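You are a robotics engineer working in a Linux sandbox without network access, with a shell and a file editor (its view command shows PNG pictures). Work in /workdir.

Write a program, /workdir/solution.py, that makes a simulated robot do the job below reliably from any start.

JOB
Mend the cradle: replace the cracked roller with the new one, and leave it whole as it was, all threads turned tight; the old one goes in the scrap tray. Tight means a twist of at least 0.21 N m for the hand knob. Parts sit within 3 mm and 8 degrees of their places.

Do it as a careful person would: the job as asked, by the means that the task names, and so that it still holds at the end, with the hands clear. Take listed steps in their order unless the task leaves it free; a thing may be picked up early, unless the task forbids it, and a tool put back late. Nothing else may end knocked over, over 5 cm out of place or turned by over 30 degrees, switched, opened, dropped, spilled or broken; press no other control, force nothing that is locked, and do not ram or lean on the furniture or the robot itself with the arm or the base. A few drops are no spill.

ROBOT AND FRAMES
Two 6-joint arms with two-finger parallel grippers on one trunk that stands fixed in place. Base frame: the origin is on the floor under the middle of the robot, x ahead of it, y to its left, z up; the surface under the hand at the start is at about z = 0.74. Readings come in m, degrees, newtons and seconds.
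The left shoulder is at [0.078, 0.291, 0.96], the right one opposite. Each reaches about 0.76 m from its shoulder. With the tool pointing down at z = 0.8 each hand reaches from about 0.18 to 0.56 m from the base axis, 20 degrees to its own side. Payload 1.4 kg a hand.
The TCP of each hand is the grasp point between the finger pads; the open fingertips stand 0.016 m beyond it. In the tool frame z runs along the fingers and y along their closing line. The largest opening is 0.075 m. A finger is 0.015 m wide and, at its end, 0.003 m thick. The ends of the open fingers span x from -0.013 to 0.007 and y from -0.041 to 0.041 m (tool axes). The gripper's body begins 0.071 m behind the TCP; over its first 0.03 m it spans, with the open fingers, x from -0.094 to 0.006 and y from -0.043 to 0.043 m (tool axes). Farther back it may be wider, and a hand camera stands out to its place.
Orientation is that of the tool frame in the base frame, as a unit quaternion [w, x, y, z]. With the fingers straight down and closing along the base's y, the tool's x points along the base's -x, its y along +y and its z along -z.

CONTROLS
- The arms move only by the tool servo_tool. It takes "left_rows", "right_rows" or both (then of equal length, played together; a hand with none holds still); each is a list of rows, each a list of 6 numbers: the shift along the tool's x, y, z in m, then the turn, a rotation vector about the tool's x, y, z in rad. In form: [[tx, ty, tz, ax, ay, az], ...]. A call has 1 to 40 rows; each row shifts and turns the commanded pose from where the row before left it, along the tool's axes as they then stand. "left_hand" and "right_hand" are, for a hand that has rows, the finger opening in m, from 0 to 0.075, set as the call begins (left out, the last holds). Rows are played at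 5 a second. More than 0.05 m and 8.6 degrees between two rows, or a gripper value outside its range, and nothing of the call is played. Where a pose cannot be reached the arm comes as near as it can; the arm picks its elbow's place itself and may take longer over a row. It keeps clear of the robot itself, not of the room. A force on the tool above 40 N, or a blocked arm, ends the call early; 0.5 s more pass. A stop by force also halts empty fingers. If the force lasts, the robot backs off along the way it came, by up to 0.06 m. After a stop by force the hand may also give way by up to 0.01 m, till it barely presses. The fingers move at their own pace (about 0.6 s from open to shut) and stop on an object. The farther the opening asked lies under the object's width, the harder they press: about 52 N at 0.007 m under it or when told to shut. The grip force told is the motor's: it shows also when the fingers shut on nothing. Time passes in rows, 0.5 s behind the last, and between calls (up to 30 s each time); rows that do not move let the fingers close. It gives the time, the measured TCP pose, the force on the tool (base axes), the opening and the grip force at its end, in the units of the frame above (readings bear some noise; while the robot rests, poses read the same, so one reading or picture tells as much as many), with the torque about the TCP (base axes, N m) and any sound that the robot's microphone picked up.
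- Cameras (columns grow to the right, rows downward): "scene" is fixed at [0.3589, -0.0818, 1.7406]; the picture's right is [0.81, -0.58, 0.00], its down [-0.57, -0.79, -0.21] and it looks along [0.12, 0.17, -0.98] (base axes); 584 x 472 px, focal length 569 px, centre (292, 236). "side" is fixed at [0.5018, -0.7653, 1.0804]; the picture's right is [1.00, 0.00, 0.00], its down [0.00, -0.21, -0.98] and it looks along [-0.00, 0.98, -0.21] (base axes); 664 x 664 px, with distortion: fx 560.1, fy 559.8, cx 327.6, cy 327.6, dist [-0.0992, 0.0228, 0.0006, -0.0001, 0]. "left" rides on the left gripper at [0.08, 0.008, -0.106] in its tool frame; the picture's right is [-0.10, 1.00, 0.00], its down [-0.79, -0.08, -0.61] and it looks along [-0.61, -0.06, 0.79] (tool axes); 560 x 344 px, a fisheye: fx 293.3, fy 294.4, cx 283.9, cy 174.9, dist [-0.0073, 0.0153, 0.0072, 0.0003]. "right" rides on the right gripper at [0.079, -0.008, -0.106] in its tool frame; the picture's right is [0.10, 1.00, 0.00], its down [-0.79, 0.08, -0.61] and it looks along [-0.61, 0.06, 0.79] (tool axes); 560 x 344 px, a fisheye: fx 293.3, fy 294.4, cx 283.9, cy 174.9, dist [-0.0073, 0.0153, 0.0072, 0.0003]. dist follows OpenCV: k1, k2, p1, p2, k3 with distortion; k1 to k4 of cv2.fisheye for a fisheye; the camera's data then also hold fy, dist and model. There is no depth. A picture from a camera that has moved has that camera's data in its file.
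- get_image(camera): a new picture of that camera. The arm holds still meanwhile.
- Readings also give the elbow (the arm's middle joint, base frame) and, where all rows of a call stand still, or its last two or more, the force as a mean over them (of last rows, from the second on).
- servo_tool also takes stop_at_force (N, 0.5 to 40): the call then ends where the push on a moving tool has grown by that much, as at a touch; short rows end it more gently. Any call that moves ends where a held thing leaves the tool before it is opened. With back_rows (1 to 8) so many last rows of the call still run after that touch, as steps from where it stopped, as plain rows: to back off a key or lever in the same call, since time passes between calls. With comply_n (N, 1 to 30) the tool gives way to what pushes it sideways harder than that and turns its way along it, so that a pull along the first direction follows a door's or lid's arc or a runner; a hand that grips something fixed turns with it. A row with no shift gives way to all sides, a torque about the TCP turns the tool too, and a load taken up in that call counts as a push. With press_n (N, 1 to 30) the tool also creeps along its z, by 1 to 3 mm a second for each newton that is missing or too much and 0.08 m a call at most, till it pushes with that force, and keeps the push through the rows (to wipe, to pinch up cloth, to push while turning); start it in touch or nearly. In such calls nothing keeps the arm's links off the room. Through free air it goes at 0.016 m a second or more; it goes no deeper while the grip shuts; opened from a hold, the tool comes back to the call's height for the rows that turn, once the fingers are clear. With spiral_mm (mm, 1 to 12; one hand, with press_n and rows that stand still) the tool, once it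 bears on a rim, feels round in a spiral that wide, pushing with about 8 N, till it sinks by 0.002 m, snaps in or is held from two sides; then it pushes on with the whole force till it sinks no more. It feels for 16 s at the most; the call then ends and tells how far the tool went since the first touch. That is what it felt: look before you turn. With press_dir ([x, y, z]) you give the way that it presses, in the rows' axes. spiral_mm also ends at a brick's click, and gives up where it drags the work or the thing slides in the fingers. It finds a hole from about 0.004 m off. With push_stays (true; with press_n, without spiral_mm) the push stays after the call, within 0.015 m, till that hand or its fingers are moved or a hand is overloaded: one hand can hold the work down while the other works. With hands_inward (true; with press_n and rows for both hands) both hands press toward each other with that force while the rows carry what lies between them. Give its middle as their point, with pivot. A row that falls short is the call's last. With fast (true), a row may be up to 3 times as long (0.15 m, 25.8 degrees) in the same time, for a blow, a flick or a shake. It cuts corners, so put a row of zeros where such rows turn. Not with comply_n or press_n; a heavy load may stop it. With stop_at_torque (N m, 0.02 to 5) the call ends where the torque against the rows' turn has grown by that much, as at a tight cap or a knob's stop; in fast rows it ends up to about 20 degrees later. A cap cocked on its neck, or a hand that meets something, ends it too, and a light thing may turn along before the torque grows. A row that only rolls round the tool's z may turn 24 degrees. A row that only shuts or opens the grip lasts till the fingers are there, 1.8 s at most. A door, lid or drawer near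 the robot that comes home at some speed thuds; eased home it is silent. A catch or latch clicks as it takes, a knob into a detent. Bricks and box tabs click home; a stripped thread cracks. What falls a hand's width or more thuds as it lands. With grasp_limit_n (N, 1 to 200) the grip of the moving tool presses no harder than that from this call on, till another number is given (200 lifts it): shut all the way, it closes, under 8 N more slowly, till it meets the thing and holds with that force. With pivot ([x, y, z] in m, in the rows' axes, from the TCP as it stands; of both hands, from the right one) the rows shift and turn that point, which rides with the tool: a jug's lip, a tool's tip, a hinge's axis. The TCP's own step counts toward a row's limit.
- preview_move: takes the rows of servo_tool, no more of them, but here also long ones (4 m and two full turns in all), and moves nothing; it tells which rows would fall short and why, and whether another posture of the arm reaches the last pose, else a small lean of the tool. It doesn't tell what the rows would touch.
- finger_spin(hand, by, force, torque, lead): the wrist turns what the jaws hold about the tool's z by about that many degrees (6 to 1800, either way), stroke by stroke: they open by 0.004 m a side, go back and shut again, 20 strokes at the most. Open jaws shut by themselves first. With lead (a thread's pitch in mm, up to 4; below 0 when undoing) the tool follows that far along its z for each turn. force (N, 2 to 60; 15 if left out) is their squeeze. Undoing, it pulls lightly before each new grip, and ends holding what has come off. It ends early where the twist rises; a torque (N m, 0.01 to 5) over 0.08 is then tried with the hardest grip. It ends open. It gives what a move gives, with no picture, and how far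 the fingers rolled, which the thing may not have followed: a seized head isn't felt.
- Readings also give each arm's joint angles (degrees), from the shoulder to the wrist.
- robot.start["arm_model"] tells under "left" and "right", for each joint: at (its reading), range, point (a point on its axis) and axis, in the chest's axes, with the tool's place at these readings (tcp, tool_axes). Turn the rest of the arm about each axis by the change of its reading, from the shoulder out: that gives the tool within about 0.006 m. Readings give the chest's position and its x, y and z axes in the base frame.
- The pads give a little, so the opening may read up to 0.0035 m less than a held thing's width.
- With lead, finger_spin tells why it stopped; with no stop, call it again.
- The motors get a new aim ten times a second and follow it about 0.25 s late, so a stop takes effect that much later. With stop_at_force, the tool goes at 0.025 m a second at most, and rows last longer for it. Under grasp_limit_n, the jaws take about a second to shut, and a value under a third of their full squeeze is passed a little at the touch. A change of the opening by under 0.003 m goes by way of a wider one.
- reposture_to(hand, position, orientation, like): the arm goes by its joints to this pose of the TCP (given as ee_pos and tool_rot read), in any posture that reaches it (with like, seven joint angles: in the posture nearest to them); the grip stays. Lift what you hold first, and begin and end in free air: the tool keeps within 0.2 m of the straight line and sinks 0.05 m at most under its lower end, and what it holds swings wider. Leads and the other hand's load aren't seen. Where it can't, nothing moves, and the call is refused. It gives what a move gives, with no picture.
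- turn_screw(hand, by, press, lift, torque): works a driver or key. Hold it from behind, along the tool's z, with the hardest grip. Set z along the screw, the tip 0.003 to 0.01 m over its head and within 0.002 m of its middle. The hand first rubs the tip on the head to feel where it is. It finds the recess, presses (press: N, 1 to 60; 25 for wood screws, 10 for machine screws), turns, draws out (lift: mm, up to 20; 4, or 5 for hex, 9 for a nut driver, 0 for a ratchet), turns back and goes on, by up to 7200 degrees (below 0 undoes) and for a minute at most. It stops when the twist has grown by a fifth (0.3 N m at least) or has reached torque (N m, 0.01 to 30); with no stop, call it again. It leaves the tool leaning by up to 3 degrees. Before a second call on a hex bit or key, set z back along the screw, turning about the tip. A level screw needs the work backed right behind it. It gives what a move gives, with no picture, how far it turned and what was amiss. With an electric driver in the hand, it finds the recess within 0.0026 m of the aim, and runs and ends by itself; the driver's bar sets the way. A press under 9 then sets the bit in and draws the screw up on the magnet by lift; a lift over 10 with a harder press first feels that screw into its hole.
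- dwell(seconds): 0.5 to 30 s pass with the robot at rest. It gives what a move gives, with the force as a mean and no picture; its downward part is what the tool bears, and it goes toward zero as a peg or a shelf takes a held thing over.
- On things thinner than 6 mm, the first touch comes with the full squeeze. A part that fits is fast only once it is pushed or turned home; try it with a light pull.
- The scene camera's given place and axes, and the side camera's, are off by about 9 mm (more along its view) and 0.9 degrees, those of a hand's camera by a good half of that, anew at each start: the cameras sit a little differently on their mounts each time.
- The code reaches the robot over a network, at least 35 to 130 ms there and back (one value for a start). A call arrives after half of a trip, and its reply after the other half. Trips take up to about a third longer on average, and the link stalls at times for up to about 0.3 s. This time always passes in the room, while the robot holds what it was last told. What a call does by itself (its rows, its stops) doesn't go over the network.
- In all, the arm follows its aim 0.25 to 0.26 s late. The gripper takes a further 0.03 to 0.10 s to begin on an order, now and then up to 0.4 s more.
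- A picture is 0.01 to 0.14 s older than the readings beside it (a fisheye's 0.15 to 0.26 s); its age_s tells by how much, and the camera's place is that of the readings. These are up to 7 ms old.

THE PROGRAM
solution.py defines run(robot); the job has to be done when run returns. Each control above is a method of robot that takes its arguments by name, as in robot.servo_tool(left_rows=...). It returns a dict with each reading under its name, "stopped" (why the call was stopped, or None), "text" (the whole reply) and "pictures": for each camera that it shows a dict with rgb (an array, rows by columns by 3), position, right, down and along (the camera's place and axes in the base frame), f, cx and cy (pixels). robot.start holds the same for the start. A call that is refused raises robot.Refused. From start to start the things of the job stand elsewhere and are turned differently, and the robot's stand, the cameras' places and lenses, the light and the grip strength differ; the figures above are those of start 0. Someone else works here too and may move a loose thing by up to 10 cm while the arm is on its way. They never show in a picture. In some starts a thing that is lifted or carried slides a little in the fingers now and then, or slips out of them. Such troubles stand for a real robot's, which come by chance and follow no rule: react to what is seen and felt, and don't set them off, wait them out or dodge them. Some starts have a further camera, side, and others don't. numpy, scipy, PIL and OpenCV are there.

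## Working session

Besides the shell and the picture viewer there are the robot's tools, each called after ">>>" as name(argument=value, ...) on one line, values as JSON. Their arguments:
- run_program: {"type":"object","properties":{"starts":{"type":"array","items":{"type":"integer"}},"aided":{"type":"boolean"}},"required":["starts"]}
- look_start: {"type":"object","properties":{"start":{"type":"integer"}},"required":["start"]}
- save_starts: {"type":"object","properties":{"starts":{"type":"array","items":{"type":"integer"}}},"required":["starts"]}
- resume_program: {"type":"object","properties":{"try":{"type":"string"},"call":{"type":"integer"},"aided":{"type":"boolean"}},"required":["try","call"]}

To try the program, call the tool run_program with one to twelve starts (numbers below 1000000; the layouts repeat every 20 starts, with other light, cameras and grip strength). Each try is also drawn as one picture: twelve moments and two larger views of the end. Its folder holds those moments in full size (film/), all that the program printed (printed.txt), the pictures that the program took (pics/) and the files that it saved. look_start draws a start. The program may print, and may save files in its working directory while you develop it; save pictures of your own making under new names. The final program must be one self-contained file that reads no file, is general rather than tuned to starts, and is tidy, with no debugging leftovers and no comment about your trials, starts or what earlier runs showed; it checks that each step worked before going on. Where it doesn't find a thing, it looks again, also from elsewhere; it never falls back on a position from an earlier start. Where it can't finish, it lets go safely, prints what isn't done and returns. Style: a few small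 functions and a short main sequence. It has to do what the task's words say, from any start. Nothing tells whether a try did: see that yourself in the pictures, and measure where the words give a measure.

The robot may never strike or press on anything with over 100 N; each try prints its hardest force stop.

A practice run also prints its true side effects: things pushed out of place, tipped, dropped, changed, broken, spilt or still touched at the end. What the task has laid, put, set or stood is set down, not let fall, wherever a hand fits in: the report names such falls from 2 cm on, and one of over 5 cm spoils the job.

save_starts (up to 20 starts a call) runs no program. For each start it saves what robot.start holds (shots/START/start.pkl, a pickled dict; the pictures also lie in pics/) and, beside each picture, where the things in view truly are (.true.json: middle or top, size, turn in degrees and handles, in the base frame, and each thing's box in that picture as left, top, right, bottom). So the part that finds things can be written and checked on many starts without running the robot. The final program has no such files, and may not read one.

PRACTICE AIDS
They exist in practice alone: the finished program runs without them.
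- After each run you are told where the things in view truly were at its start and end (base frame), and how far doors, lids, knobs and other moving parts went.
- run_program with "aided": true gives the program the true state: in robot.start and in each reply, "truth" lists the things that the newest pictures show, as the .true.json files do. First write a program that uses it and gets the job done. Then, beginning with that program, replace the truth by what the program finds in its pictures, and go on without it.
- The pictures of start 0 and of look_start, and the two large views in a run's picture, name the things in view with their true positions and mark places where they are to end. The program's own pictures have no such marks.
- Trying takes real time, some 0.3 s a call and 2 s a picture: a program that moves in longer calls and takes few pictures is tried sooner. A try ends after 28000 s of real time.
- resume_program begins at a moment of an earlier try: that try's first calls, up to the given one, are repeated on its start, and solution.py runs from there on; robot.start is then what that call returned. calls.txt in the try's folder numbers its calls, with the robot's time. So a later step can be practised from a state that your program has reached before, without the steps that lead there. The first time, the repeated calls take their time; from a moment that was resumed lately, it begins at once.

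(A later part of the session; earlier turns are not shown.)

```bash
cd /workdir/dev && cat shapes.py fitting.py things.py
```

```text
# ------------------------------------------------------------------ shapes
# A shape has a bounding box, tells which points it holds, and gives its outline as seen from an eye:
# points on it, with the outward direction square to the line of sight.

def rectangle(x, y):
    return np.array([[x, -y], [x, y], [-x, y], [-x, -y]])


def circle(radius, count=24):
    angle = np.arange(count) * 2 * np.pi / count
    return np.c_[np.cos(angle), np.sin(angle)] * np.reshape(radius, (-1, 1))


def along_edges(corners, spacing):
    """Evenly spread points on a polyline, and its direction at each."""
    points, tangents = [], []
    for a, b in zip(corners[:-1], corners[1:]):
        count = int(np.ceil(np.linalg.norm(b - a) / spacing))
        points.append(a + np.outer((np.arange(count) + 0.5) / count, b - a))
        tangents.append(np.tile(unit(b - a), (count, 1)))
    return np.vstack(points), np.vstack(tangents)


def outward(points, tangents, away, eye):
    normal = unit(np.cross(tangents, points - eye))
    return normal * np.sign((normal * away).sum(1, keepdims=True))


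class Prism:
    """An upright prism. Its rim runs anticlockwise, that of a hole in it clockwise."""

    def __init__(self, rims, low, high, spacing=0.003, top_only=False):
        flat = np.vstack(rims)
        self.box = np.array([[*flat.min(0), low], [*flat.max(0), high]])
        self.mask = np.zeros(np.ptp(flat, axis=0).__mul__(2000).astype(int)[::-1] + 2, np.uint8)
        cv2.fillPoly(self.mask, [np.round((rim - flat.min(0)) * 2000).astype(np.int32) for rim in rims], 1)
        edges = [along_edges(np.pad(np.vstack([rim, rim[:1]]), ((0, 0), (0, 1))), spacing) for rim in rims]
        self.points, self.tangents = (np.vstack(x) for x in zip(*edges))
        self.top_only = top_only

    def holds(self, points):
        i = np.round((points[..., :2] - self.box[0, :2]) * 2000).astype(int)
        return self.mask[i[..., 1].clip(0, self.mask.shape[0] - 1), i[..., 0].clip(0, self.mask.shape[1] - 1)] > 0

    def outline(self, eye):
        side = np.cross(self.tangents, UP)
        facing = ((eye - self.points) * side).sum(1) > 0
        found = []
        for z, cap in ((self.box[1, 2], 1), (self.box[0, 2], -1)):
            on_rim = facing != (cap * (eye[2] - z) > 0)
            if self.top_only:
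                on_rim = np.full(len(side), cap > 0)
            points = self.points[on_rim] + z * UP
            away = side[on_rim] + (0 if self.top_only else cap * UP)
            found.append((points, outward(points, self.tangents[on_rim], away, eye)))
        return tuple(np.vstack(x) for x in zip(*found))


class Spool:
    """A roller's waisted body, about the y axis."""
    half, end, waist = 0.0578, 0.0235, 0.0137
    box = np.array([[-end, -half, -end], [end, half, end]])

    def radius(self, y):
        u = (y / self.half) ** 2
        return self.waist + (self.end - self.waist) * u + u * (1 - u) * (0.0076 + 0.0026 * u)

    def slope(self, y):
        return (self.radius(y + 1e-5) - self.radius(y - 1e-5)) / 2e-5

    def holds(self, points):
        return np.hypot(points[..., 0], points[..., 2]) < self.radius(points[..., 1])

    def outline(self, eye):
        y = np.tile(np.linspace(-0.96, 0.96, 30) * self.half, 2)
        graze = (self.radius(y) + self.slope(y) * (eye[1] - y)) / np.hypot(eye[0], eye[2])
        angle = np.arctan2(eye[2], eye[0]) + np.repeat([1, -1], 30) * np.arccos(graze.clip(-1, 1))
        flank = np.c_[self.radius(y) * np.cos(angle), y, self.radius(y) * np.sin(angle)]
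        found = [(flank[abs(graze) < 1], unit(np.c_[np.cos(angle), -self.slope(y), np.sin(angle)])[abs(graze) < 1])]
        spokes = np.insert(circle(1, 40), 1, 0, axis=1)
        for cap in (-1, 1):
            rim = spokes * self.end + [0, cap * self.half, 0]
            side = spokes - [0, self.slope(cap * self.half), 0]
            on_rim = (((eye - rim) * side).sum(1) > 0) != (cap * eye[1] > self.half)
            normals = outward(rim, np.cross(spokes, [0, 1, 0]), side + [0, 2 * cap, 0], eye)
            found.append((rim[on_rim], normals[on_rim]))
        return tuple(np.vstack(x) for x in zip(*found))


class Finger:
    """The finger on the tool's +y (side 1) or -y side (-1); its pad lies in the plane y = 0."""
    EDGE = np.array([[-38.2, 0, -30], [-22.7, 0, -5], [-6.2, 0, 16], [5.5, 0, 16], [5.5, 2.75, 16],
                     [8.2, 5.96, -14.3], [9.3, 15.3, -40]]) / 1000

    def __init__(self, side):
        self.side = side
        self.box = np.sort([[-0.09, -0.002 * side, -0.07], [0.011, 0.034 * side, 0.018]], axis=0)

    def holds(self, points):
        x, y, z = np.moveaxis(points, -1, 0)
        return (x > 0.72 * z - 0.022) & (y * self.side < np.interp(z, [-0.06, -0.014, 0.016], [0.028, 0.008, 0.005]))

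    def outline(self, eye):
        points, tangents = along_edges(self.EDGE * [1, self.side, 1], 0.0025)
        return points, unit(np.cross(tangents, points - eye)) * self.side


def hides(shape, points, eye):
    """Which of the points the shape hides from the eye."""
    ray = eye - points
    ray = np.where(abs(ray) < 1e-9, 1e-9, ray)
    walls = (shape.box[:, None] - points) / ray
    enter, leave = walls.min(0).max(1).clip(0, None), walls.max(0).min(1).clip(None, 1)
    hidden = enter < leave
    steps = enter[hidden, None] + np.outer((leave - enter)[hidden], np.linspace(0.02, 0.98, 24))
    hidden[hidden] = shape.holds(points[hidden, None] + steps[..., None] * ray[hidden, None]).any(1)
    return hidden


# ------------------------------------------------------------------ pictures and outline fitting

@dataclass
class Part:
    """A shape at its place in a model. paint names the channel in which it stands out (None: it only hides
    others); play is how far it may lie from that place (m, m, m, degrees, degrees, degrees). A part that is
    not solid hides nothing."""
    shape: object
    at: np.ndarray
    paint: str = None
    play: tuple = (0, 0, 0, 0, 0, 0)
    solid: bool = True


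def placed(T, parts, **changes):
    return [replace(part, at=T @ part.at, **changes) for part in parts]


class View:
    """A picture: its lens, the camera's pose, white-balanced channels and the parts that stand in the way."""

    def __init__(self, picture):
        self.pose, self.hiding = shift(*picture["position"]), []
        self.pose[:3, :3] = Rotation.from_matrix(np.c_[picture["right"], picture["down"], picture["along"]]).as_matrix()
        self.focal = np.array([picture["f"], picture.get("fy", picture["f"])])
        self.centre = np.array([picture["cx"], picture["cy"]])
        self.fisheye = np.r_[picture["dist"][::-1], 1] if picture.get("model") == "fisheye" else None
        self.rgb = cv2.GaussianBlur(picture["rgb"].astype(np.float32), (0, 0), 0.8)
        value = self.rgb.max(2)
        pale = (value >= np.percentile(value, 55)) & (np.ptp(self.rgb, axis=2) < 0.25 * value)
        self.rgb /= np.median(self.rgb[pale], axis=0) if pale.sum() > 1000 else np.percentile(value, 80)
        r, g, b = np.moveaxis(self.rgb, -1, 0)
        self.channels = {"dark": -self.rgb.max(2), "light": self.rgb.min(2), "any": self.rgb.mean(2),
                         "green": 2 * g - r - b, "brown": 2 * np.minimum(r - g, g - b), "red": 2 * r - g - b}

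    def mask(self, paint):
        """Which pixels have this paint; "any" stands for those on an edge."""
        r, g, b = np.moveaxis(self.rgb / (self.rgb.max(2, keepdims=True) + 0.05), -1, 0)
        if paint == "any":
            slopes = np.gradient(np.log(cv2.GaussianBlur(self.rgb, (0, 0), 0.8) + 0.1), axis=(0, 1))
            return np.hypot(*slopes).max(2) > 0.016
        reddish = g - b < 0.35 * (r - g)
        return {"green": g - np.maximum(r, b) > 0.15, "red": (r - g > 0.18) & reddish,
                "brown": (r - b > 0.17) & (r - g > 0.09) & ~reddish, "dark": self.rgb.max(2) < 0.5}[paint]

    def pixels(self, points):
        """Pixel of each point of the camera's frame."""
        off = np.linalg.norm(points[..., :2], axis=-1, keepdims=True) + 1e-12
        angle = np.arctan2(off, points[..., 2:]).clip(0, 1.45)
        spread = np.tan(angle) if self.fisheye is None else angle * np.polyval(self.fisheye, angle ** 2)
        return points[..., :2] / off * spread * self.focal + self.centre

    def sample(self, image, points):
        """The image's values at a 2D array of points of the camera's frame; NaN outside the picture."""
        uv = self.pixels(points).astype(np.float32)
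        return cv2.remap(image, uv, None, cv2.INTER_LINEAR, borderValue=(np.nan,) * 4)

    def edges(self, paint, points, normals, reach):
        """How many pixels outward of each outline point an edge lies, and how much it counts (0 to 1)."""
        steps = np.arange(-reach - 1.5, reach + 1.6, 0.5)
        pixel = np.linalg.norm(points, axis=1) / self.focal[0]
        profile = self.sample(self.channels[paint], points[:, None] + normals[:, None] * np.outer(pixel, steps)[..., None])
        drop = np.nan_to_num(profile[:, :-2] - profile[:, 2:])
        drop = 3 * abs(drop) if paint == "any" else drop
        best = np.argmax((drop * np.exp(-0.5 * (steps[1:-1] / reach) ** 2))[:, 1:-1], axis=1) + 1
        a, b, c = (drop[np.arange(len(points)), best + i] for i in (-1, 0, 1))
        fine = np.clip(0.5 * (a - c) / np.minimum(a - 2 * b + c, -1e-6), -1, 1)
        return steps[best + 1] + 0.5 * fine, np.clip((b - 0.015) / 0.06, 0, 1)


def visible_outline(view, part, others):
    """The outline points of a part (camera frame) that are in the picture and hidden by nothing."""
    points, normals = part.shape.outline(inverse(part.at)[:3, 3])
    points, normals = apply(part.at, points), normals @ part.at[:3, :3].T
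    uv = view.pixels(points)
    seen = (uv > 4).all(1) & (uv < np.array(view.rgb.shape[1::-1]) - 5).all(1)
    points, normals = points[seen], normals[seen]
    seen = np.ones(len(points), bool)
    for other in others:
        back = inverse(other.at)
        for side in () if not other.solid else (1,) if other is part else (1, -1):
            probe = points + side * 0.0012 * normals - 0.003 * unit(points)
            seen &= ~hides(other.shape, apply(back, probe), back[:3, 3])
    return points[seen], normals[seen]


def coarse_turn(view, parts, hiding, span):
    """The turn of the camera, up to span pixels, that best lays the parts' outlines on their colours."""
    grid = np.mgrid[-span:span + 1:3, -span:span + 1:3].reshape(2, -1).T
    score = -0.002 * np.linalg.norm(grid, axis=1)
    for part in parts:
        if part.paint not in (None, "any"):
            points, normals = visible_outline(view, part, parts + hiding)
            across = normals * np.linalg.norm(points, axis=1, keepdims=True) * 3 / view.focal[0]
            if len(points):
                inner, outer = (cv2.remap(view.channels[part.paint], (view.pixels(points + s * across) + grid[:, None])
                                          .astype(np.float32), None, cv2.INTER_LINEAR, borderValue=np.nan) for s in (-1, 1))
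                score += np.nan_to_num(inner - outer).clip(-0.25, 0.25).sum(1)
    du, dv = grid[np.argmax(score)] / view.focal
    return pose(turn=(-dv, du, 0))


def twist_rows(T, points, normals):
    """How the outline moves outward for a small shift and turn along the axes of T."""
    return np.c_[normals @ T[:3, :3], np.cross(points - T[:3, 3], normals) @ T[:3, :3]]


def as_radians(play):
    return np.r_[play[:3], np.radians(play[3:])]


@dataclass
class Fit:
    pose: np.ndarray    # of the model
    parts: list         # with their places in the model as found
    match: list         # for each part, the share of its visible outline that lies on an edge
    seen: list          # for each part, the number of visible outline points

    def share(self):
        return np.dot(self.match, self.seen) / max(sum(self.seen), 40)


def fit(view, expected, parts, doubt, span=0, reaches=(10, 7, 5, 3, 2, 2)):
    """Lay a model's outline on the picture's edges, about as far as doubt from its expected pose."""
    start, hiding = inverse(view.pose) @ expected, placed(inverse(view.pose), view.hiding)
    scale = np.concatenate([as_radians(doubt)] + [as_radians(part.play) for part in parts])
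    x = np.zeros(len(scale))
    if span:
        moved = inverse(start) @ coarse_turn(view, placed(start, parts), hiding, span) @ start
        x[:6] = np.r_[moved[:3, 3], rotvec(moved)] / np.where(scale[:6] > 0, scale[:6], np.inf)

    def posed():
        twists = (x * scale).reshape(-1, 2, 3)
        return start @ pose(*twists[0]), [replace(p, at=p.at @ pose(*t)) for p, t in zip(parts, twists[1:])]

    for reach in reaches:
        T, now = posed()
        in_camera = placed(T, now)
        rows, gaps, weights, match, seen = [np.zeros((0, len(x)))], [[]], [[]], [0.0] * len(parts), [0] * len(parts)
        for i, part in enumerate(in_camera):
            points, normals = visible_outline(view, part, in_camera + hiding) if part.paint else ((), ())
            if len(points):
                gap, weight = view.edges(part.paint, points, normals, reach)
                row = np.zeros((len(points), len(x)))
                row[:, :6] = twist_rows(T, points, normals)
                row[:, 6 * i + 6:6 * i + 12] = twist_rows(part.at, points, normals)
                rows.append(row * scale * view.focal[0] / np.linalg.norm(points, axis=1, keepdims=True))
                gaps.append(gap)
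                weights.append(weight)
                match[i], seen[i] = np.mean((abs(gap) < 1.3) & (weight > 0.15)), len(points)
        rows, gaps, weights = np.vstack(rows), np.concatenate(gaps), np.concatenate(weights)
        step = np.zeros(len(x))
        for width in (reach, reach / 2, reach / 3, reach / 4):
            w = weights / (1 + ((gaps - rows @ step) / width) ** 2) ** 2 / (0.5 * reach) ** 2
            step = np.linalg.solve(rows.T * w @ rows + np.eye(len(x)), rows.T * w @ gaps - x)
        x += step
    T, now = posed()
    return Fit(view.pose @ T, now, match, seen)


# ------------------------------------------------------------------ the things

TABLE = 0.74
AXLE, RIM, DECK, STUD = 0.0425, 0.052, 0.058, 0.071    # heights in the cradle: rollers, body, frame, studs
SLOTS, STUDS, TABS = (-0.056, 0.0, 0.056), (-0.102, 0.102), (-0.074, 0.074)
PITCH = 0.00125
SPOOL, FINGERS = Spool(), (Finger(1), Finger(-1))
PALM = Prism([rectangle(0.06, 0.06) - [0.052, 0]], -0.2, -0.06)
LOBES = Prism([circle(0.0145 + 0.0013 * np.cos(np.arange(36) * np.pi / 3), 36)], 0.0055, 0.016, spacing=0.0015)
HUB = Prism([circle(0.0075, 12)], 0, 0.0055)
PLATE = Prism([rectangle(0.114, 0.08), rectangle(0.0858, 0.0613)[::-1]], 0, 0.006, top_only=True)
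WINDOW = Prism([rectangle(0.0858, 0.0613)[::-1]], 0, 0.006, top_only=True)
TAB = Prism([rectangle(0.018, 0.012)], -0.004, 0.004)
WALLS = Prism([rectangle(0.112, 0.0798), rectangle(0.092, 0.0605)[::-1]], 0, RIM, top_only=True)
PIN = Prism([circle(0.004, 8)], RIM, STUD)
TRAY = Prism([rectangle(0.055, 0.095)], 0.012, 0.035)
CARD = Prism([rectangle(0.24, 0.15) + [0, 0.15]], -0.15, 0)
TRUNK = Prism([rectangle(0.165, 0.425)], 0.82, 0.9)


@dataclass(eq=False)
class Thing:
    """A thing, and its pose `at` in the frame of its holder: the cradle, an arm or (None) the room."""
    name: str
    parts: list
    height: float               # of its origin, when it lies on the table
    doubt: tuple                # how far from its expected pose a hand's camera may find it
    grasps: np.ndarray = None   # tool poses in its frame, and how awkward each is
    awkward: object = 0.0
    opening: float = OPEN       # of the fingers round it, and on it
    width: tuple = None
    turns: np.ndarray = None    # the turns that leave it the same
    feet: tuple = None          # the points that go into the cradle, and their heights over their seats
    heights: tuple = None       # when it is clear of the cradle, just short of going in, and in
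    at: np.ndarray = None
    holder: object = None

    @property
    def pose(self):
        return self.at if self.holder is None else self.holder.pose @ self.at

    def pass_to(self, holder):
        self.at, self.holder = self.pose if holder is None else inverse(holder.pose) @ self.pose, holder


def fingers(width, paint=None):
    return [Part(finger, shift(y=finger.side * width / 2), paint, solid=not paint) for finger in FINGERS]


def pinch(height, towards, tilt):
    """The tool pose whose pads meet at this height over the origin."""
    return shift(z=height) @ pointing(towards, tilt) @ shift(0.001, 0, -0.008)


def knob_grasps(headings, tilts):
    return np.array([pinch(0.0135, towards, tilt) for tilt in tilts for towards in headings])


def rolled(degrees):
    return pose(turn=(0, np.radians(degrees), 0))


def roller(name, paint):
    ways = np.array(list(product((0, -0.018, 0.018, -0.034, 0.034), (0, -15, 15, -30, 30, -42, 42, -54, 54),
                                 (-90, 90), (0, 15, 25, 35, 45))))
    grasps = [shift(y=y) @ rolled(roll) @ pinch(0.003 if abs(roll) > 30 else -0.002, towards, tilt)
              for y, roll, towards, tilt in ways]
    turns = [yawed(end) @ rolled(roll) for end in (0, 180) for roll in range(-90, 91, 6)]
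    return Thing(name, [Part(SPOOL, np.eye(4), paint, (0.0003, 0.001, 0, 0, 0, 0.2))], SPOOL.end,
                 (0.012, 0.012, 0.006, 6, 0, 6), np.array(grasps), (ways[:, 0] / 0.02) ** 2 + (ways[:, 1] / 40) ** 2,
                 0.043, (0.022, 0.04), np.array(turns), ((0, -0.07, 0), (0, 0.07, 0)), (0.04, 0.019, 0.008))


def keeper_frame():
    grasps = [shift(y=y) @ pinch(0.0225, towards, tilt) for y in TABS for towards in (0, 180) for tilt in range(0, 41, 8)]
    parts = [Part(PLATE, np.eye(4), "any")] + [Part(TAB, pose((0, y, 0.018), (np.pi / 2, 0, 0)), "any") for y in TABS]
    return Thing("keeper frame", parts, 0, (0.006, 0.006, 0.002, 0.5, 0.5, 3), np.array(grasps), 0, 0.022,
                 (0.004, 0.011), np.eye(4)[None], [(x, 0, 0) for x in STUDS], (0.029, 0.025, 0.009))


def hand_knob():
    parts = [Part(LOBES, np.eye(4), "dark", (0, 0, 0, 0, 0, 20)), Part(HUB, np.eye(4), "dark")]
    return Thing("hand knob", parts, 0, (0.01, 0.01, 0.001, 0, 0, 0), knob_grasps(range(0, 360, 15), range(0, 46, 5)),
                 0, 0.05, (0.024, 0.034), np.array([yawed(angle) for angle in range(0, 360, 10)]),
                 ((0.01, 0, 0), (-0.01, 0, 0)), (0.021, 0.018, 0.0105))


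def hand_hull(width):
    """Points on the edges of the hand, its camera and the wrist, in the tool's frame."""
    lines = [[(0.01, 0, -0.11), (0.098, 0, -0.118), (0.098, 0, -0.095), (0.07, 0, -0.095)]]
    for side in (1, -1):
        inner, outer = side * width / 2, side * max(width / 2 + 0.032, 0.055)
        lines += [[(-0.065, inner, -0.056), (-0.007, inner, 0.016), (0.006, inner + side * 0.003, 0.016),
                   (0.008, inner + side * 0.006, -0.014), (0.01, inner + side * 0.032, -0.056), (0.01, outer, -0.1),
                   (0.035, side * 0.035, -0.12), (0.035, side * 0.035, -0.25)],
                  [(0.01, outer, -0.056), (-0.094, outer, -0.056), (-0.094, 0, -0.056), (-0.094, outer, -0.1),
                   (-0.06, side * 0.04, -0.25)],
                  [(0.098, side * 0.02, -0.095), (0.07, side * 0.02, -0.095)]]
    return np.vstack([p for line in lines for p in (line, along_edges(np.array(line), 0.025)[0])])


def corners(parts):
    """Points along the underside of these parts."""
    rims = [(part, np.array(list(product(*part.shape.box.T)))[[0, 2, 6, 4, 0]]) for part in parts]
    return np.vstack([apply(part.at, points) for part, rim in rims for points in (rim, along_edges(rim, 0.03)[0])])
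```

```bash
cd /workdir/dev && cat top.py eye.py bench.py plans.py
```

```text
# ------------------------------------------------------------------ the table from above

CELL, CORNER = 0.004, np.array([0.0, -1.0])
GRID = np.dstack([*(np.mgrid[:260, :450] * CELL + CORNER[:, None, None]), np.zeros((260, 450))])


def cells(points):
    index = np.round((points[..., :2] - CORNER) / CELL).astype(int).clip(0, np.array(GRID.shape[:2]) - 1)
    return index[..., 0], index[..., 1]


def from_above(view, image, z):
    """An image of the view laid on the grid at the height z; NaN outside the picture and where it is hidden."""
    laid = view.sample(image.astype(np.float32), apply(inverse(view.pose), GRID + z * UP))
    for part in view.hiding:
        seen, back = ~np.isnan(laid), inverse(part.at)
        hidden = hides(part.shape, apply(back, GRID[seen] + z * UP), (back @ view.pose)[:3, 3])
        laid[seen] = np.where(hidden, np.nan, laid[seen])
    return laid


def grown(mask, radius):
    return ndimage.distance_transform_edt(~mask) * CELL <= radius if mask.any() else mask


def around(T, radius):
    return np.linalg.norm((GRID - T[:3, 3])[..., :2], axis=2) < radius


def under(parts, points=GRID):
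    """Which of the points lie under the boxes of upright parts."""
    local = [(apply(inverse(part.at), points)[..., :2], part.shape.box[:, :2]) for part in parts]
    return sum((((xy >= box[0]) & (xy <= box[1])).all(-1) for xy, box in local), np.zeros(points.shape[:-1], bool))


def template(parts, paint, patch):
    """The cells that parts fill with this paint, counted against those next to them. "any" is their edge."""
    inside = np.any([under([part], patch) & part.shape.holds(apply(inverse(part.at), patch) * [1, 1, 0])
                     for part in parts if part.paint == paint], axis=0)
    if paint == "any":
        inside = grown(inside, CELL) & grown(~inside, CELL)
    fringe = grown(inside, 0.012) & ~inside
    return inside / inside.sum() - fringe / fringe.sum()


def search(maps, parts, headings, allowed):
    """For each heading, the allowed place where parts best match the maps of their paints: (score, pose), best first."""
    reach = int(np.hypot(*corners(parts)[:, :2].T).max() / CELL) + 5
    patch, found = np.dstack([*np.mgrid[-reach:reach + 1, -reach:reach + 1] * CELL, np.zeros((2 * reach + 1,) * 2)]), []
    for angle in headings:
        score = allowed * np.mean([cv2.filter2D(image, -1, template(placed(yawed(angle), parts), paint, patch))
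                                   for paint, image in maps.items()], axis=0)
        index = np.unravel_index(np.argmax(score), score.shape)
        found.append((score[index], shift(*GRID[index] + TABLE * UP) @ yawed(angle)))
    return sorted(found, key=lambda match: -match[0])


def spot(view, parts, headings, allowed=True, unknown=True):
    """Search a picture for a model that stands on the table, by its colours if it has any."""
    marks = [part for part in parts if part.paint in ("green", "brown", "red")] or parts[:1]
    z = TABLE + marks[0].at[2, 3] + marks[0].shape.box[:, 2].mean()
    maps = {paint: np.nan_to_num(from_above(view, view.mask(paint), z), nan=0.3) * unknown
            for paint in {part.paint for part in marks}}
    return search(maps, marks, headings, allowed & unknown)


def bare_table(view, footprints):
    """The cells of the plain surface round things that stand on the table, and a little way past the picture's edge."""
    ring = grown(footprints, 0.06) & ~grown(footprints, 0.02)
    shade = view.sample(view.channels["light"], apply(inverse(view.pose), GRID + TABLE * UP))
    plain = (from_above(view, view.mask("any"), TABLE) < 0.5) & (shade > 0.55 * np.nanpercentile(shade[ring], 70))
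    past, nearest = ndimage.distance_transform_edt(grown(np.isnan(shade), 0.008), return_indices=True)
    labels = ndimage.label(~grown(~plain[tuple(nearest)] | (past * CELL > 0.07), 0.012))[0]
    touching = np.bincount(labels[ring], minlength=labels.max() + 1) > 30
    return grown(touching[labels] & (labels > 0), 0.012)


def find_leaflet(view, bare, known):
    """The leaning leaflet as an obstacle: it begins where the bare table ends in front of its green pictures."""
    green = np.where(known, np.nan, from_above(view, view.mask("green"), TABLE + 0.072))
    pictures = ndimage.binary_opening(green > 0.5)
    if not pictures.any():
        return []
    covered = np.where(np.isnan(from_above(view, view.mask("green"), TABLE)) | known, 0.5, ~bare)
    parts = [Part(Prism([rectangle(0.21, 0.04)], 0, 1), shift(y=0.04), "print")] + [
        Part(Prism([rectangle(0.035, 0.03)], 0, 1), shift(x, 0.036), "green") for x in (0, 0.135)]
    foot = search({"print": covered, "green": np.nan_to_num(green, nan=0.1)}, parts,
                  heading(GRID[pictures].mean(0)) + np.arange(-150, -29, 3), grown(pictures, 0.2))[0][1]
    return [Part(CARD, foot @ pose(turn=(np.radians(65), 0, 0)))]


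# ------------------------------------------------------------------ the cameras

def picture(robot, camera):
    return robot.get_image(camera=camera)["pictures"][camera]


def scene_view(robot):
    view = View(picture(robot, "scene"))
    view.hiding = [Part(TRUNK, np.eye(4))]
    return view


def hand_view(arm, shot, tool):
    """The view of a hand's camera, with the tool at this pose."""
    view = View(shot)
    view.pose, view.hiding = tool @ inverse(arm.mount), placed(tool, fingers(arm.width) + [Part(PALM, np.eye(4))])
    return view


def find_mount(arm, shots):
    """The tool's pose in its camera's frame, from the fingers: they alone stay dark in all the pictures."""
    view = View({**shots[-1], "rgb": np.max([shot["rgb"] for shot in shots], axis=0)})
    doubt = (0.005, 0.005, 0.005, 0.35, 0.35, 0.35)
    return inverse(view.pose) @ fit(view, arm.reading, fingers(arm.width, "dark"), doubt, span=18).pose


def fit_joints(arm, sightings):
    """Set the joints' offsets and the arm's base so that each posture gives the tool pose that was seen in it;
    returns the worst miss that is left."""
    postures, tools = (np.array(x) for x in zip(*sightings))
    scale = np.r_[[0.05] * 6, 0.02, 0.02, 0.005]

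    def misses(x):
        arm.true.rest, arm.true.base = arm.told.rest + (x * scale)[:6], shift(*(x * scale)[6:])
        return arm.true.linearise(tools, postures)[0] / np.repeat([0.0007, 0.004], 3)

    best = optimize.least_squares(lambda x: np.r_[misses(x).ravel(), x], np.zeros(9), loss="soft_l1", f_scale=2)
    return abs(misses(best.x)).max()


def sight(view, expected, parts, doubt, span=0):
    """The best fit of a model; a lone knob's lobes are tried in three positions."""
    phases = (0, 20, 40) if parts[0].shape is LOBES else (0,)
    return max((fit(view, expected, [replace(part, at=part.at @ yawed(phase)) for part in parts], doubt, span)
                for phase in phases), key=Fit.share)


def check_grip(arm, thing):
    if not thing.width[0] < arm.width < thing.width[1]:
        raise Trouble(f"the fingers are not on the {thing.name}")


def track(view, arm, load):
    """Correct the pose of a thing in the fingers, where it may have slid or swivelled."""
    check_grip(arm, load)
    parts, doubt = placed(load.at, load.parts), (0.003, 0.0007, 0.003, 2, 4, 1)
    found = sight(view, arm.pose, parts, doubt)
    if found.share() < 0.8:
        slides = [pose((x, 0, z), (0, np.radians(angle), 0)) for x, z, angle in product(
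            (0, -0.008, 0.008), (0, 0.006), (0, -8, 8, -16, 16, -26, 26))]
        found = max([found] + [sight(view, arm.pose @ slide, parts, doubt) for slide in slides],
                    key=lambda other: other.share() + 0.08 * (other is found))
    say("   hand", load.name, "%.2f" % found.share(), sum(found.seen), err(inverse(arm.pose) @ found.pose, np.eye(4)))  #D
    shot(view, found)  #D
    load.at = inverse(arm.pose) @ found.pose @ load.at

# ------------------------------------------------------------------ the bench: what lies where

class Bench:
    """The arms and the things. Poses are in the frame of the scene camera, to which the arms are calibrated."""

    def __init__(self, robot):
        self.robot = robot
        self.arms, self.hands = [Arm(robot, side) for side in ("left", "right")], []
        self.cradle = Thing("cradle", [Part(WALLS, np.eye(4), "any")] + [Part(PIN, shift(x)) for x in STUDS], 0,
                            (0.004, 0.004, 0.002, 0.5, 0.5, 1.5))
        self.tray = Thing("scrap tray", [Part(TRAY, np.eye(4), "red")], 0, (0.015, 0.015, 0.002, 0.5, 0.5, 6))
        self.old, self.new = roller("cracked roller", "brown"), roller("new roller", "green")
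        self.sound = [roller("roller", "green") for _ in SLOTS[1:]]
        self.frame, self.knobs = keeper_frame(), [hand_knob() for _ in STUDS]
        self.things = [self.cradle, self.tray, self.old, self.new, *self.sound, self.frame, *self.knobs]
        self.assemble(0)
        self.leaflet, self.bare, self.kept = [], np.zeros(GRID.shape[:2], bool), False

    def assemble(self, slot):
        """Set each part's seat in the cradle, with the cracked roller in this slot."""
        rollers = self.sound[:slot] + [self.old] + self.sound[slot:]
        self.seats = {self.frame: shift(z=RIM), **{knob: shift(x, 0, DECK) for knob, x in zip(self.knobs, STUDS)},
                      **{thing: shift(x, 0, AXLE) for thing, x in zip(rollers, SLOTS)}}
        for thing, seat in self.seats.items():
            thing.at, thing.holder = seat, self.cradle
        self.seats[self.new] = self.seats[self.old]

    def seat(self, thing):
        return self.cradle.pose @ self.seats[thing]

    def held(self, holder):
        return [thing for thing in self.things if thing.holder is holder]

    def model(self, thing):
        """A thing's parts with those of all that it holds. Of the shut cradle's own edges only the window's are clear."""
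        parts = thing.parts + [part for other in self.held(thing) for part in placed(other.at, other.parts)]
        if self.frame.holder is not thing:
            return parts
        return [replace(part, paint=None) if part.paint == "any" else part for part in parts] + [
            Part(WINDOW, self.frame.at, "light", (0.0005, 0.0005, 0, 0, 0, 0.3), solid=False)]

    def solids(self, but=()):
        """The parts of all that has been found and that no hand holds, where they are."""
        return [part for thing in self.held(None) if thing.at is not None for other in [thing, *self.held(thing)]
                if thing not in but and other not in but for part in placed(other.pose, other.parts)]

    def clearance(self, points):
        """How far each set of points is from the nearest obstacle."""
        gap = np.full(points.shape[:-2], np.inf)
        for part in self.solids() + self.leaflet + [Part(TRUNK, np.eye(4))]:
            local = apply(inverse(part.at), points)
            gap = np.minimum(gap, np.maximum(part.shape.box[0] - local, local - part.shape.box[1]).max(-1).min(-1))
        return gap

    def find(self, view, thing, radius, lost):
        """Search a picture for a lost thing on the table, within a radius of where it was last."""
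        allowed, headings = True, np.arange(0, 180, 6)
        if thing.at is not None:
            allowed, headings = around(thing.at, radius), heading(thing.at[:, 0]) + headings - 90
        elif thing is self.cradle:
            self.assemble(max(range(3), key=lambda slot: self.assemble(slot) or spot(view, self.model(thing), headings)[0][0]))
        model, unknown = placed(shift(z=thing.height), self.model(thing)), ~grown(under(self.solids(lost + [self.frame, self.tray])), 0.006)
        fits = [(score, fit(view, place, model, (0.006, 0.006, 0, 0, 0, 4), reaches=(6, 4, 3, 2, 2)))
                for score, place in spot(view, model, headings[:1] if thing in self.knobs else headings, allowed, unknown)[:4]]
        score, found = max(fits, key=lambda match: match[0] + match[1].share())
        say("   find", thing.name, radius, "%.2f %.2f" % (score, found.share()), sum(found.seen), versus(self, thing, found.pose @ shift(z=thing.height)))  #D
        if score > 0.15 and score + found.share() > 0.95:
            thing.at = found.pose @ shift(z=thing.height)
            lost.remove(thing)

    def survey(self):
        """Find all loose things: from above, with the arms out of the way, and what is hidden there from the hands."""
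        for arm in self.arms:
            park(self, arm)
        view, lost = scene_view(self.robot), self.held(None)
        view.hiding += self.leaflet
        for radius, thing in product((0.03, 0.4), self.held(None)):
            if thing in lost:
                self.find(view, thing, radius, lost)
        known, seeds = grown(under(self.solids(lost)), 0.025), under(self.solids(lost + self.things[2:]))
        if seeds.any():
            self.bare = bare_table(view, seeds) | self.bare & known
            self.leaflet = self.leaflet or find_leaflet(view, self.bare, known)
        while lost:
            seek(self, lost[0], lost)

    def look(self, arm, thing=None, span=15):
        """Correct, by the arm's camera, the pose of what its hand holds and that of a thing in view."""
        view = hand_view(arm, picture(self.robot, arm.side), arm.pose)
        hand = view.hiding
        for load in self.held(arm):
            view.hiding = hand + self.solids()
            track(view, arm, load)
            hand = hand + placed(load.pose, load.parts)
        if thing:
            thing = thing.holder or thing
            view.hiding = hand + self.solids(but=[thing])
            found = sight(view, thing.at if thing.height else upright(thing.at, thing.at[2, 3]), self.model(thing), thing.doubt, span)
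            say("   look", thing.name, "%.2f" % found.share(), sum(found.seen), err(found.pose, thing.at))  #D
            shot(view, found)  #D
            if found.share() < 0.45:
                raise Trouble(f"the {thing.name} is not where it was")
            thing.at = found.pose

# ------------------------------------------------------------------ planning

def strain(bench, arm, tools, opening):
    """How awkward each tool pose is; infinite where it is out of reach or the hand would hit something."""
    cost = np.full(tools.shape[:-2], np.inf)
    tilt = np.degrees(np.arccos(np.clip(-tools[..., 2, 2], -1, 1)))
    near = (tilt < 66) & (np.linalg.norm(tools[..., :3, 3] - 0.17 * tools[..., :3, 2] - arm.true.points[0], axis=-1) < 0.62)
    if near.any():
        q, ok = arm.true.solve(tools[near])
        near[near], q = ok, np.degrees(q[ok])
        hull = hand_hull(opening)
        points = apply(tools[near], hull)
        gap = np.minimum(bench.clearance(points[:, np.linalg.norm(hull, axis=1) > 0.045]),
                         points[..., 2].min(-1) - TABLE + 0.012)
        margin = np.minimum(q - np.degrees(arm.true.limits[0]), np.degrees(arm.true.limits[1]) - q).min(-1)
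        cost[near] = (tilt[near] / 30 + (np.maximum(0, 58 - q[:, 2]) / 16) ** 2 + (np.maximum(0, 12 - margin) / 6) ** 2
                      + (np.maximum(0, 0.02 - gap) / 0.01) ** 2 + np.where(gap < 0.003, np.inf, 0))
    return cost


def pick_costs(bench, thing, place, hands):
    """The strain of each of a thing's grasps at a place, for each of the hands."""
    return np.array([strain(bench, arm, place @ thing.grasps, thing.opening) + thing.awkward for arm in hands])


def put_costs(bench, thing, goals, hands):
    """The least strain with which each of a thing's grasps, in each of the hands, brings it to one of the goals."""
    upright_grasps = thing.grasps[:, None] if len(thing.turns) == 1 else thing.turns[None, ::3] @ thing.grasps[:, None]
    tools = goals[:, None, None] @ upright_grasps
    return np.array([strain(bench, arm, tools, thing.opening).min((0, 2)) for arm in hands])


def free_places(bench, thing):
    """Poses in which a thing would lie on the bare table with room around it, nearest to the cradle first."""
    blocked = ~bench.bare | bench.kept & (thing is not bench.frame) | grown(under(bench.solids(but=[thing])), 0.01)
    for part in bench.leaflet:
        blocked |= grown(under([replace(part, at=upright(part.at, 0))]), 0.01)
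    room = ndimage.distance_transform_edt(~blocked) * CELL
    centres = GRID[::5, ::5][room[::5, ::5] > thing.parts[0].shape.box[1, :2].min()] + (TABLE + thing.height) * UP
    centres = centres[np.argsort(np.linalg.norm(centres - bench.cradle.at[:3, 3], axis=1))[:500]]
    headings = {LOBES: [0], SPOOL: range(0, 180, 30), PLATE: range(0, 360, 15)}[thing.parts[0].shape]
    places = np.array([shift(*centre) for centre in centres]).reshape(-1, 1, 4, 4) @ [yawed(h) for h in headings]
    gaps = room[cells(apply(places, corners(thing.parts)))].min(-1)
    places, gaps = places[gaps > 0.004], gaps[gaps > 0.004]
    costs = (np.maximum(0, 0.035 - gaps) / 0.018) ** 2 + np.linalg.norm(places[:, :3, 3] - thing.pose[:3, 3], axis=1) / 0.2
    return places, costs


def best_of(costs, what):
    if not np.isfinite(costs).any():
        raise Trouble(f"no hand can {what}")
    say("   plan", what, "%.1f" % costs.min())  #D
    return np.unravel_index(np.argmin(costs), costs.shape)


def plan_aside(bench, thing):
    """The hand and grasp that best take a thing to a free place, and that place."""
    picks = pick_costs(bench, thing, thing.pose, bench.hands)
    ways = np.array([(hand, grasp) for hand, row in enumerate(picks) for grasp in np.argsort(row)[:4]])
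    places, costs = free_places(bench, thing)
    way, place = best_of(np.array([picks[hand, grasp] + costs + strain(
        bench, bench.hands[hand], places @ thing.grasps[grasp], thing.opening) for hand, grasp in ways]),
        f"put the {thing.name} aside")
    return bench.hands[ways[way, 0]], thing.grasps[ways[way, 1]], places[place]


@dataclass
class Strokes:
    """How a hand turns a knob: tilted so, between two headings."""
    arm: Arm
    tilt: float
    low: float
    high: float


def plan_strokes(bench, knob):
    axis, headings, tilts = shift(*bench.seat(knob)[:3, 3]), np.arange(-180, 181, 5), range(0, 46, 5)
    tools = axis @ knob_grasps(headings, tilts).reshape(len(tilts), -1, 4, 4)
    costs, spans = np.array([strain(bench, arm, tools, knob.opening) for arm in bench.hands]), {180: 0, 120: 1, 60: 3.5}
    worst = [ndimage.maximum_filter1d(costs, span // 5 + 1, mode="constant", cval=np.inf) + extra for span, extra in spans.items()]
    span, hand, tilt, middle = best_of(np.array(worst), "turn the hand knob")
    half = list(spans)[span] / 2
    say("   strokes", bench.hands[hand].side, tilts[tilt], headings[middle] - half, headings[middle] + half)  #D
    return Strokes(bench.hands[hand], tilts[tilt], headings[middle] - half, headings[middle] + half)
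```

```bash
cd /workdir/dev && cat moves.py knobs.py
```

```text
# ------------------------------------------------------------------ getting about

def ladder(arm, q, top):
    """The postures straight above q, up to a height."""
    T = arm.true.forward(q)
    return [q] + arm.postures([shift(z=z) @ T for z in np.arange(top - T[2, 3], 0.003, -0.025)[::-1]], q)


def bowed(arm, start, end, inward):
    """The postures from one to another, with the tool drawn in towards the shoulder on the way."""
    across = np.linspace(start, end, 9)
    tools, bow = arm.true.forward(across), inward * np.sin(np.linspace(0, np.pi, 9))[:, None]
    tools[:, :2, 3] -= unit(tools[:, :2, 3] - arm.true.points[0, :2]) * bow
    return arm.true.solve(tools, across, beyond=0.03)[0][::2] if inward else across[::8]


def travel(bench, arm, T, chain=None, **options):
    """Bring the tool to the pose T: up, across as low as is safe, and down."""
    for other in bench.arms:
        if other is not arm and not chain:
            park(bench, other)
    goal, margin, ways = (chain or arm.true).solve(T)[0], 0.025 if bench.hands else 0.06, []
    hull = np.vstack([hand_hull(OPEN)] + [corners(placed(load.at, load.parts)) for load in bench.held(arm)])
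    for level in np.arange(min(arm.pose[2, 3], T[2, 3]), 1.08, 0.012):
        up, down = ladder(arm, arm.q, level), ladder(arm, goal, level)
        for inward in (0, 0.05, 0.1, 0.15, 0.2):
            across = bowed(arm, up[-1], down[-1], inward)
            points = apply(arm.true.forward(ndimage.zoom(across, (25 / len(across), 1), order=1)), hull)
            gap = min(bench.clearance(points).min(), points[..., 2].min() - TABLE, margin)
            ways.append((level + inward / 4 + 2000 * (margin - gap) ** 2, [*up[1:], *across, *down[::-1], goal]))
            ways[-1] += (level, inward, gap)  #D
        if min(way[0] for way in ways) < level + 0.012:
            break
    say("   travel", arm.side, np.array(min(ways, key=lambda way: way[0])[2:]) * 1000, T[:3, 3] * 1000)  #D
    arm.follow(min(ways, key=lambda way: way[0])[1], **options)
    say("      arrived", err(arm.pose, T)) if bench.held(arm) else 0  #D


def park(bench, arm):
    """Fold an arm to its side, out of the other's way and out of the scene camera's view."""
    if not arm.parked:
        shoulder = arm.told.points[0]
        T = shift(*shoulder[:2], 1.02) @ yawed(80 * np.sign(shoulder[1])) @ shift(0.22) @ pointing(0)
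        travel(bench, arm, T, arm.told)
        arm.parked = True


def viewpoint(bench, arm, point, back, extra=0, yaw=0, lean=0):
    """A tool pose from which the hand's camera sees a point, tilted no more than the reach asks for."""
    target = shift(*point)
    tools = np.array([target @ pointing(arm.true.azimuth(target), tilt + extra, lean) @ yawed(yaw * share) @ shift(z=-back)
                      for share in (1, 0.6, 0.3) for tilt in range(0, 60, 3)])
    tools[:, 2, 3] = tools[:, 2, 3].clip(TABLE + 0.15)
    q, ok = arm.true.solve(tools)
    ok &= (q[:, 2] > 0.5) & (bench.clearance(apply(tools, hand_hull(OPEN))) > 0.04)
    return tools[np.argmax(ok)] if ok.any() else None


def calibrate(bench, arm):
    """Learn how the arm really stands, from up to six pictures of the cradle; tells whether the arm is of use."""
    arm.true, cradle, shots = Chain(bench.robot.start, arm.side), bench.cradle.at, []
    for x, *way in ((0, 0.13, 5, 0, 0), (0, 0.1, 0, 0, -15), (0.06, 0.11, 0, 45, 0), (-0.05, 0.08, 10, 70, 0),
                    (0, 0.1, 25, 0, 15), (-0.05, 0.09, 10, -70, 0), (0.05, 0.14, 15, -40, 10), (0, 0.16, 15, 35, -10)):
        T = viewpoint(bench, arm, apply(cradle, [x, 0, DECK]), *way)
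        if T is not None and len(shots) < 6:
            travel(bench, arm, T)
            shots.append((arm.posture, picture(bench.robot, arm.side)))
    if len(shots) < 4:
        return False
    arm.mount = find_mount(arm, [shot for _, shot in shots])
    model, sightings, worst = bench.model(bench.cradle), [], np.inf
    for q, shot in shots:
        view, expected = hand_view(arm, shot, arm.true.forward(q)), cradle
        if not sightings:
            expected = spot(view, model, heading(cradle[:, 0]) + np.arange(-12, 13, 4), around(cradle, 0.08))[0][1]
        found = fit(view, expected, model, (0.02, 0.02, 0.02, 5, 5, 5), span=45)
        say("   cal %.2f" % found.share(), err(found.pose, cradle))  #D
        globals()["shot"](view, found)  #D
        if found.share() > 0.55:
            sightings.append((q, cradle @ inverse(found.pose) @ arm.true.forward(q)))
            worst = fit_joints(arm, sightings)
    say("calib", arm.side, len(sightings), round(worst, 1), np.degrees(arm.true.rest - arm.told.rest), arm.true.base[:3, 3] * 1000)  #D
    if len(sightings) < 4 or worst > 12:
        raise Trouble(f"the {arm.side} hand's pictures of the cradle do not agree")
    return True


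def seek(bench, thing, lost):
    """Look for a lost thing with the hands' cameras: over where it was last, then all round."""
    outlooks = [(arm, apply(shift(*arm.true.points[0, :2], TABLE) @ yawed(angle), [reach, 0, 0]))
                for arm in bench.hands or bench.arms for reach in (0.35, 0.55) for angle in (0, -35, 35, -70, 70)]
    if thing.at is not None:
        last = np.r_[thing.at[:2, 3], TABLE]
        outlooks = sorted(outlooks + [(arm, last) for arm in bench.hands], key=lambda outlook: np.linalg.norm(outlook[1] - last))
    for arm, point in outlooks:
        T = viewpoint(bench, arm, point, 0.2)
        if T is not None:
            travel(bench, arm, T, opening=OPEN)
            view = hand_view(arm, picture(bench.robot, arm.side), arm.pose)
            view.hiding += bench.leaflet + [Part(TRUNK, np.eye(4))] + bench.solids(lost + [bench.tray])
            bench.find(view, thing, 0.4, lost)
            if thing not in lost:
                return
    raise Trouble(f"the {thing.name} is nowhere to be seen")


# ------------------------------------------------------------------ taking, laying and fitting things

def reach_for(bench, arm, thing, grasp):
    """Bring the open fingers round a thing, looking at it on the way."""
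    travel(bench, arm, thing.pose @ grasp @ shift(z=-0.06), opening=thing.opening)
    bench.look(arm, thing, span=45)
    arm.land(thing.pose @ grasp @ shift(z=-0.028), within=0.004)
    bench.look(arm, thing)
    arm.land(thing.pose @ grasp, tries=3)


def take(bench, arm, thing, grasp):
    say("take", thing.name, arm.side, grasp[:3, 3] * 1000, "tool z", (thing.pose @ grasp)[:3, 2], versus(bench, thing))  #D
    reach_for(bench, arm, thing, grasp)
    arm.grip(0)
    say("   width", arm.width, versus(bench, thing))  #D
    check_grip(arm, thing)
    thing.at, thing.holder = inverse(grasp), arm
    lifted = shift(z=0.035) @ arm.pose
    arm.rise(0.035, step=0.005)
    say("   risen", err(arm.pose, lifted))  #D
    arm.land(lifted, within=0.004, lever=0.1, tries=3)
    bench.look(arm)
    say("   lifted", versus(bench, thing))  #D


def let_go(arm, thing):
    arm.release(thing.opening)
    arm.follow(arm.line(arm.pose @ shift(z=-0.035)))


def best_turn(bench, thing, goals):
    """The goal, turned in a way that makes no difference to the thing, that suits the hand that holds it best."""
    goals = goals[:, None] @ thing.turns
    return best_of(strain(bench, thing.holder, goals @ inverse(thing.at), thing.opening), f"put the {thing.name} there")


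def set_down(bench, thing, place):
    """Lower a held thing onto a place right under it and let go."""
    arm = thing.holder
    arm.land(shift(z=0.012) @ place @ inverse(thing.at), within=0.004, tries=2)
    arm.settle(0.03)
    check_grip(arm, thing)
    thing.pass_to(None)
    thing.at = upright(thing.at, thing.at[2, 3])
    let_go(arm, thing)
    say("   laid", thing.name, "dz %.1f" % ((thing.at[2, 3] - place[2, 3]) * 1000), versus(bench, thing))  #D


def lay(bench, thing, place):
    travel(bench, thing.holder, shift(z=0.03) @ place @ inverse(thing.at))
    set_down(bench, thing, place)


def lay_aside(bench, thing):
    """Lay a held thing on the free place that suits its hand best."""
    places, costs = free_places(bench, thing)
    places = places[:, None] @ thing.turns[::3]
    costs = costs[:, None] + strain(bench, thing.holder, places @ inverse(thing.at), thing.opening)
    lay(bench, thing, places[best_of(costs, f"put the {thing.name} aside")])


def bring_near(bench, thing, goals):
    """Move a thing to a free place from which some hand can take it to one of the goals."""
    picks, puts = pick_costs(bench, thing, thing.pose, bench.hands), put_costs(bench, thing, goals, bench.hands)
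    hand, grasp = best_of(picks, f"reach the {thing.name}")
    take(bench, bench.hands[hand], thing, thing.grasps[grasp])
    places, costs = free_places(bench, thing)
    ways = np.transpose(np.unravel_index(np.argsort(puts + thing.awkward, axis=None)[:20], puts.shape))
    costs = costs + np.min([puts[hand, grasp] + strain(bench, bench.hands[hand], places @ thing.grasps[grasp], thing.opening)
                            for hand, grasp in ways], axis=0)
    best = np.argsort(costs)[:300]
    places = places[best, None] @ thing.turns[::3]
    costs = costs[best, None] + strain(bench, thing.holder, places @ inverse(thing.at), thing.opening)
    lay(bench, thing, places[best_of(costs, f"bring the {thing.name} nearer")])


def carry_costs(bench, thing, goals):
    return pick_costs(bench, thing, thing.pose, bench.hands) + put_costs(bench, thing, goals, bench.hands)


def fetch(bench, thing, goals):
    """Take a thing so that the same hand can bring it to one of the goals."""
    costs = carry_costs(bench, thing, goals)
    if not np.isfinite(costs).any():
        bring_near(bench, thing, goals)
        costs = carry_costs(bench, thing, goals)
    hand, grasp = best_of(costs, f"carry the {thing.name} to its place")
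    take(bench, bench.hands[hand], thing, thing.grasps[grasp])


def wiggle(arm, radius):
    """Feel round for a hole while leaning on it lightly."""
    centre = shift(z=-0.003) @ arm.pose
    arm.follow(arm.postures([shift(*xy) @ centre for xy in [*circle(radius / 2, 8), *circle(radius, 12), (0, 0), (0, 0)]]))


def insert(bench, thing, turn):
    """Fit a held thing into its seat in the cradle."""
    arm, (clear, mouth, seated), lever = thing.holder, thing.heights, np.linalg.norm(thing.feet[0])

    def over_seat(height):
        return shift(z=height) @ bench.seat(thing) @ turn @ inverse(thing.at)

    def heights():
        return (apply(thing.pose, thing.feet) - apply(bench.seat(thing) @ turn, thing.feet))[:, 2]

    travel(bench, arm, over_seat(clear + 0.02))
    bench.look(arm, bench.cradle, span=30)
    arm.land(over_seat(clear + 0.008), within=0.003, lever=lever)
    for _ in range(5):
        for height, within in ((clear, 0.002), (mouth, 0.001)):
            bench.look(arm, bench.cradle)
            arm.land(over_seat(height), within, lever, tries=6)
        say("   above", err(thing.pose, bench.seat(thing) @ turn), "true", in_cradle(bench, thing))  #D
        for radius in (0, 0.004):
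            if radius:
                wiggle(arm, radius)
            arm.settle(mouth + 0.01)
            bench.look(arm, bench.cradle)
            say("   down", radius, heights() * 1000, "true", in_cradle(bench, thing))  #D
            if heights().max() < seated:
                return
        arm.rise(clear + 0.004 - heights().min())
    raise Trouble(f"the {thing.name} does not go into its place")

# ------------------------------------------------------------------ the hand knobs

def arc(arm, axis, tilt, start, end, step, rise=0.0):
    """The postures that take the fingers round a knob from one heading to another."""
    shares = np.linspace(0, 1, int(np.ceil(abs(end - start) / step)) + 1)[1:]
    return arm.postures([shift(z=rise * s) @ axis @ knob_grasps([start + (end - start) * s], [tilt])[0] for s in shares])


def knob_axis(knob):
    return shift(*knob.pose[:3, 3])


def swing(knob, strokes, start, end):
    """Open the fingers and take them round the knob to the start of a stroke."""
    arm, axis, step = strokes.arm, knob_axis(knob), np.interp(strokes.tilt, [0, 25], [20, 9])
    arm.follow(arc(arm, shift(z=0.007) @ axis, strokes.tilt, start, start + (end - start) / 100, step)
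               + arc(arm, shift(z=0.007) @ axis, strokes.tilt, start, end, step), opening=knob.opening, pace=20)
    arm.land(axis @ knob_grasps([end], [strokes.tilt])[0], within=0.003, tries=3)


def engage(bench, knob, strokes, end):
    """Bring the open fingers round a knob on its stud, at this end of the strokes."""
    middle = (strokes.low + strokes.high) / 2
    reach_for(bench, strokes.arm, knob, inverse(knob.pose) @ knob_axis(knob) @ knob_grasps([middle], [strokes.tilt])[0])
    swing(knob, strokes, middle, end)


def comes_off(arm):
    """Whether the knob follows a light pull."""
    before = arm.pose
    arm.rise(0.008, step=0.004)
    say("   pull %.1f" % ((arm.pose[2, 3] - before[2, 3]) * 1000))  #D
    if arm.pose[2, 3] - before[2, 3] > 0.004:
        return True
    arm.follow(arm.line(before, 0.004))
    return False


def unscrew(bench, knob):
    """Turn a knob off its stud and lay it on the table."""
    if knob.holder is bench.cradle:
        strokes = plan_strokes(bench, knob)
        arm, span = strokes.arm, strokes.high - strokes.low
        engage(bench, knob, strokes, strokes.low)
        for _ in range(int(10 * 360 / span)):
            rise = PITCH * span / 360 * (knob.at[2, 3] < STUD - 0.005)
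            arm.follow(arc(arm, knob_axis(knob), strokes.tilt, strokes.low, strokes.high, 15, rise), opening=0, pace=20)
            check_grip(arm, knob)
            knob.at = shift(z=rise) @ knob.at
            say("   stroke", arm.width, err(arm.pose, knob_axis(knob) @ knob_grasps([strokes.high], [strokes.tilt])[0]), "true", in_cradle(bench, knob))  #D
            if knob.at[2, 3] > DECK + 5.4 * PITCH and comes_off(arm):
                break
            swing(knob, strokes, strokes.high, strokes.low)
        else:
            raise Trouble("a hand knob does not come off")
        knob.at, knob.holder = inverse(knob_grasps([0], [strokes.tilt])[0]), arm
        arm.rise(0.015)
        bench.look(arm)
        lay_aside(bench, knob)


def tighten(bench, knob, strokes):
    """Turn a knob that the fingers are round down its stud: in long strokes, then in small steps till the twist
    has grown well past what the job asks for."""
    arm, now, turned, twists = strokes.arm, strokes.high, 0, [0.08]
    while turned < 9 * 360:
        if now < strokes.low + 4 and twists[-1] < np.median(twists) + 0.1:
            swing(knob, strokes, now, strokes.high)
            now = strokes.high
        step = np.clip((knob.at[2, 3] - DECK) / PITCH * 360 - 540, 4, max(4, now - strokes.low)) if not arm.stopped else 4
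        options = {"stop_at_torque": 0.6} if step > 4 else {}
        if arm.opening:
            arm.grip(0)
        arm.follow(arc(arm, knob_axis(knob), strokes.tilt, now, now - step, 8, -PITCH * step / 360), **options)
        check_grip(arm, knob)
        lag = (heading(arm.pose[:, 1]) + 90 - now + step + 90) % 360 - 90
        step -= lag if arm.stopped else 0
        now, turned, knob.at = now - step, turned + step, shift(z=max(-PITCH * step / 360, DECK - knob.at[2, 3])) @ knob.at
        twists.append(arm.torque[2])
        say("   stroke %.0f now %.0f lag %.1f" % (step, now, lag), arm.width, arm.torque, "true", in_cradle(bench, knob), versus(bench, bench.cradle))  #D
        if twists[-1] > np.median(twists) + 0.3 and lag > 4:
            return let_go(arm, knob)
    raise Trouble("a hand knob does not get tight")


def screw_on(bench, knob):
    """Put a knob back on its stud and tighten it."""
    strokes = plan_strokes(bench, knob)
    if knob.holder is bench.cradle:
        engage(bench, knob, strokes, strokes.high)
    else:
        grasps = knob_grasps(range(0, 360, 15), [strokes.tilt])
        grasp = best_of(strain(bench, strokes.arm, knob.pose @ grasps, knob.opening), "reach the hand knob")
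        take(bench, strokes.arm, knob, grasps[grasp])
        insert(bench, knob, yawed(strokes.high + 90 - heading((bench.seat(knob) @ inverse(knob.at))[:, 1])))
        knob.at, knob.holder = shift(z=6.4 * PITCH) @ bench.seats[knob], bench.cradle
    tighten(bench, knob, strokes)
```

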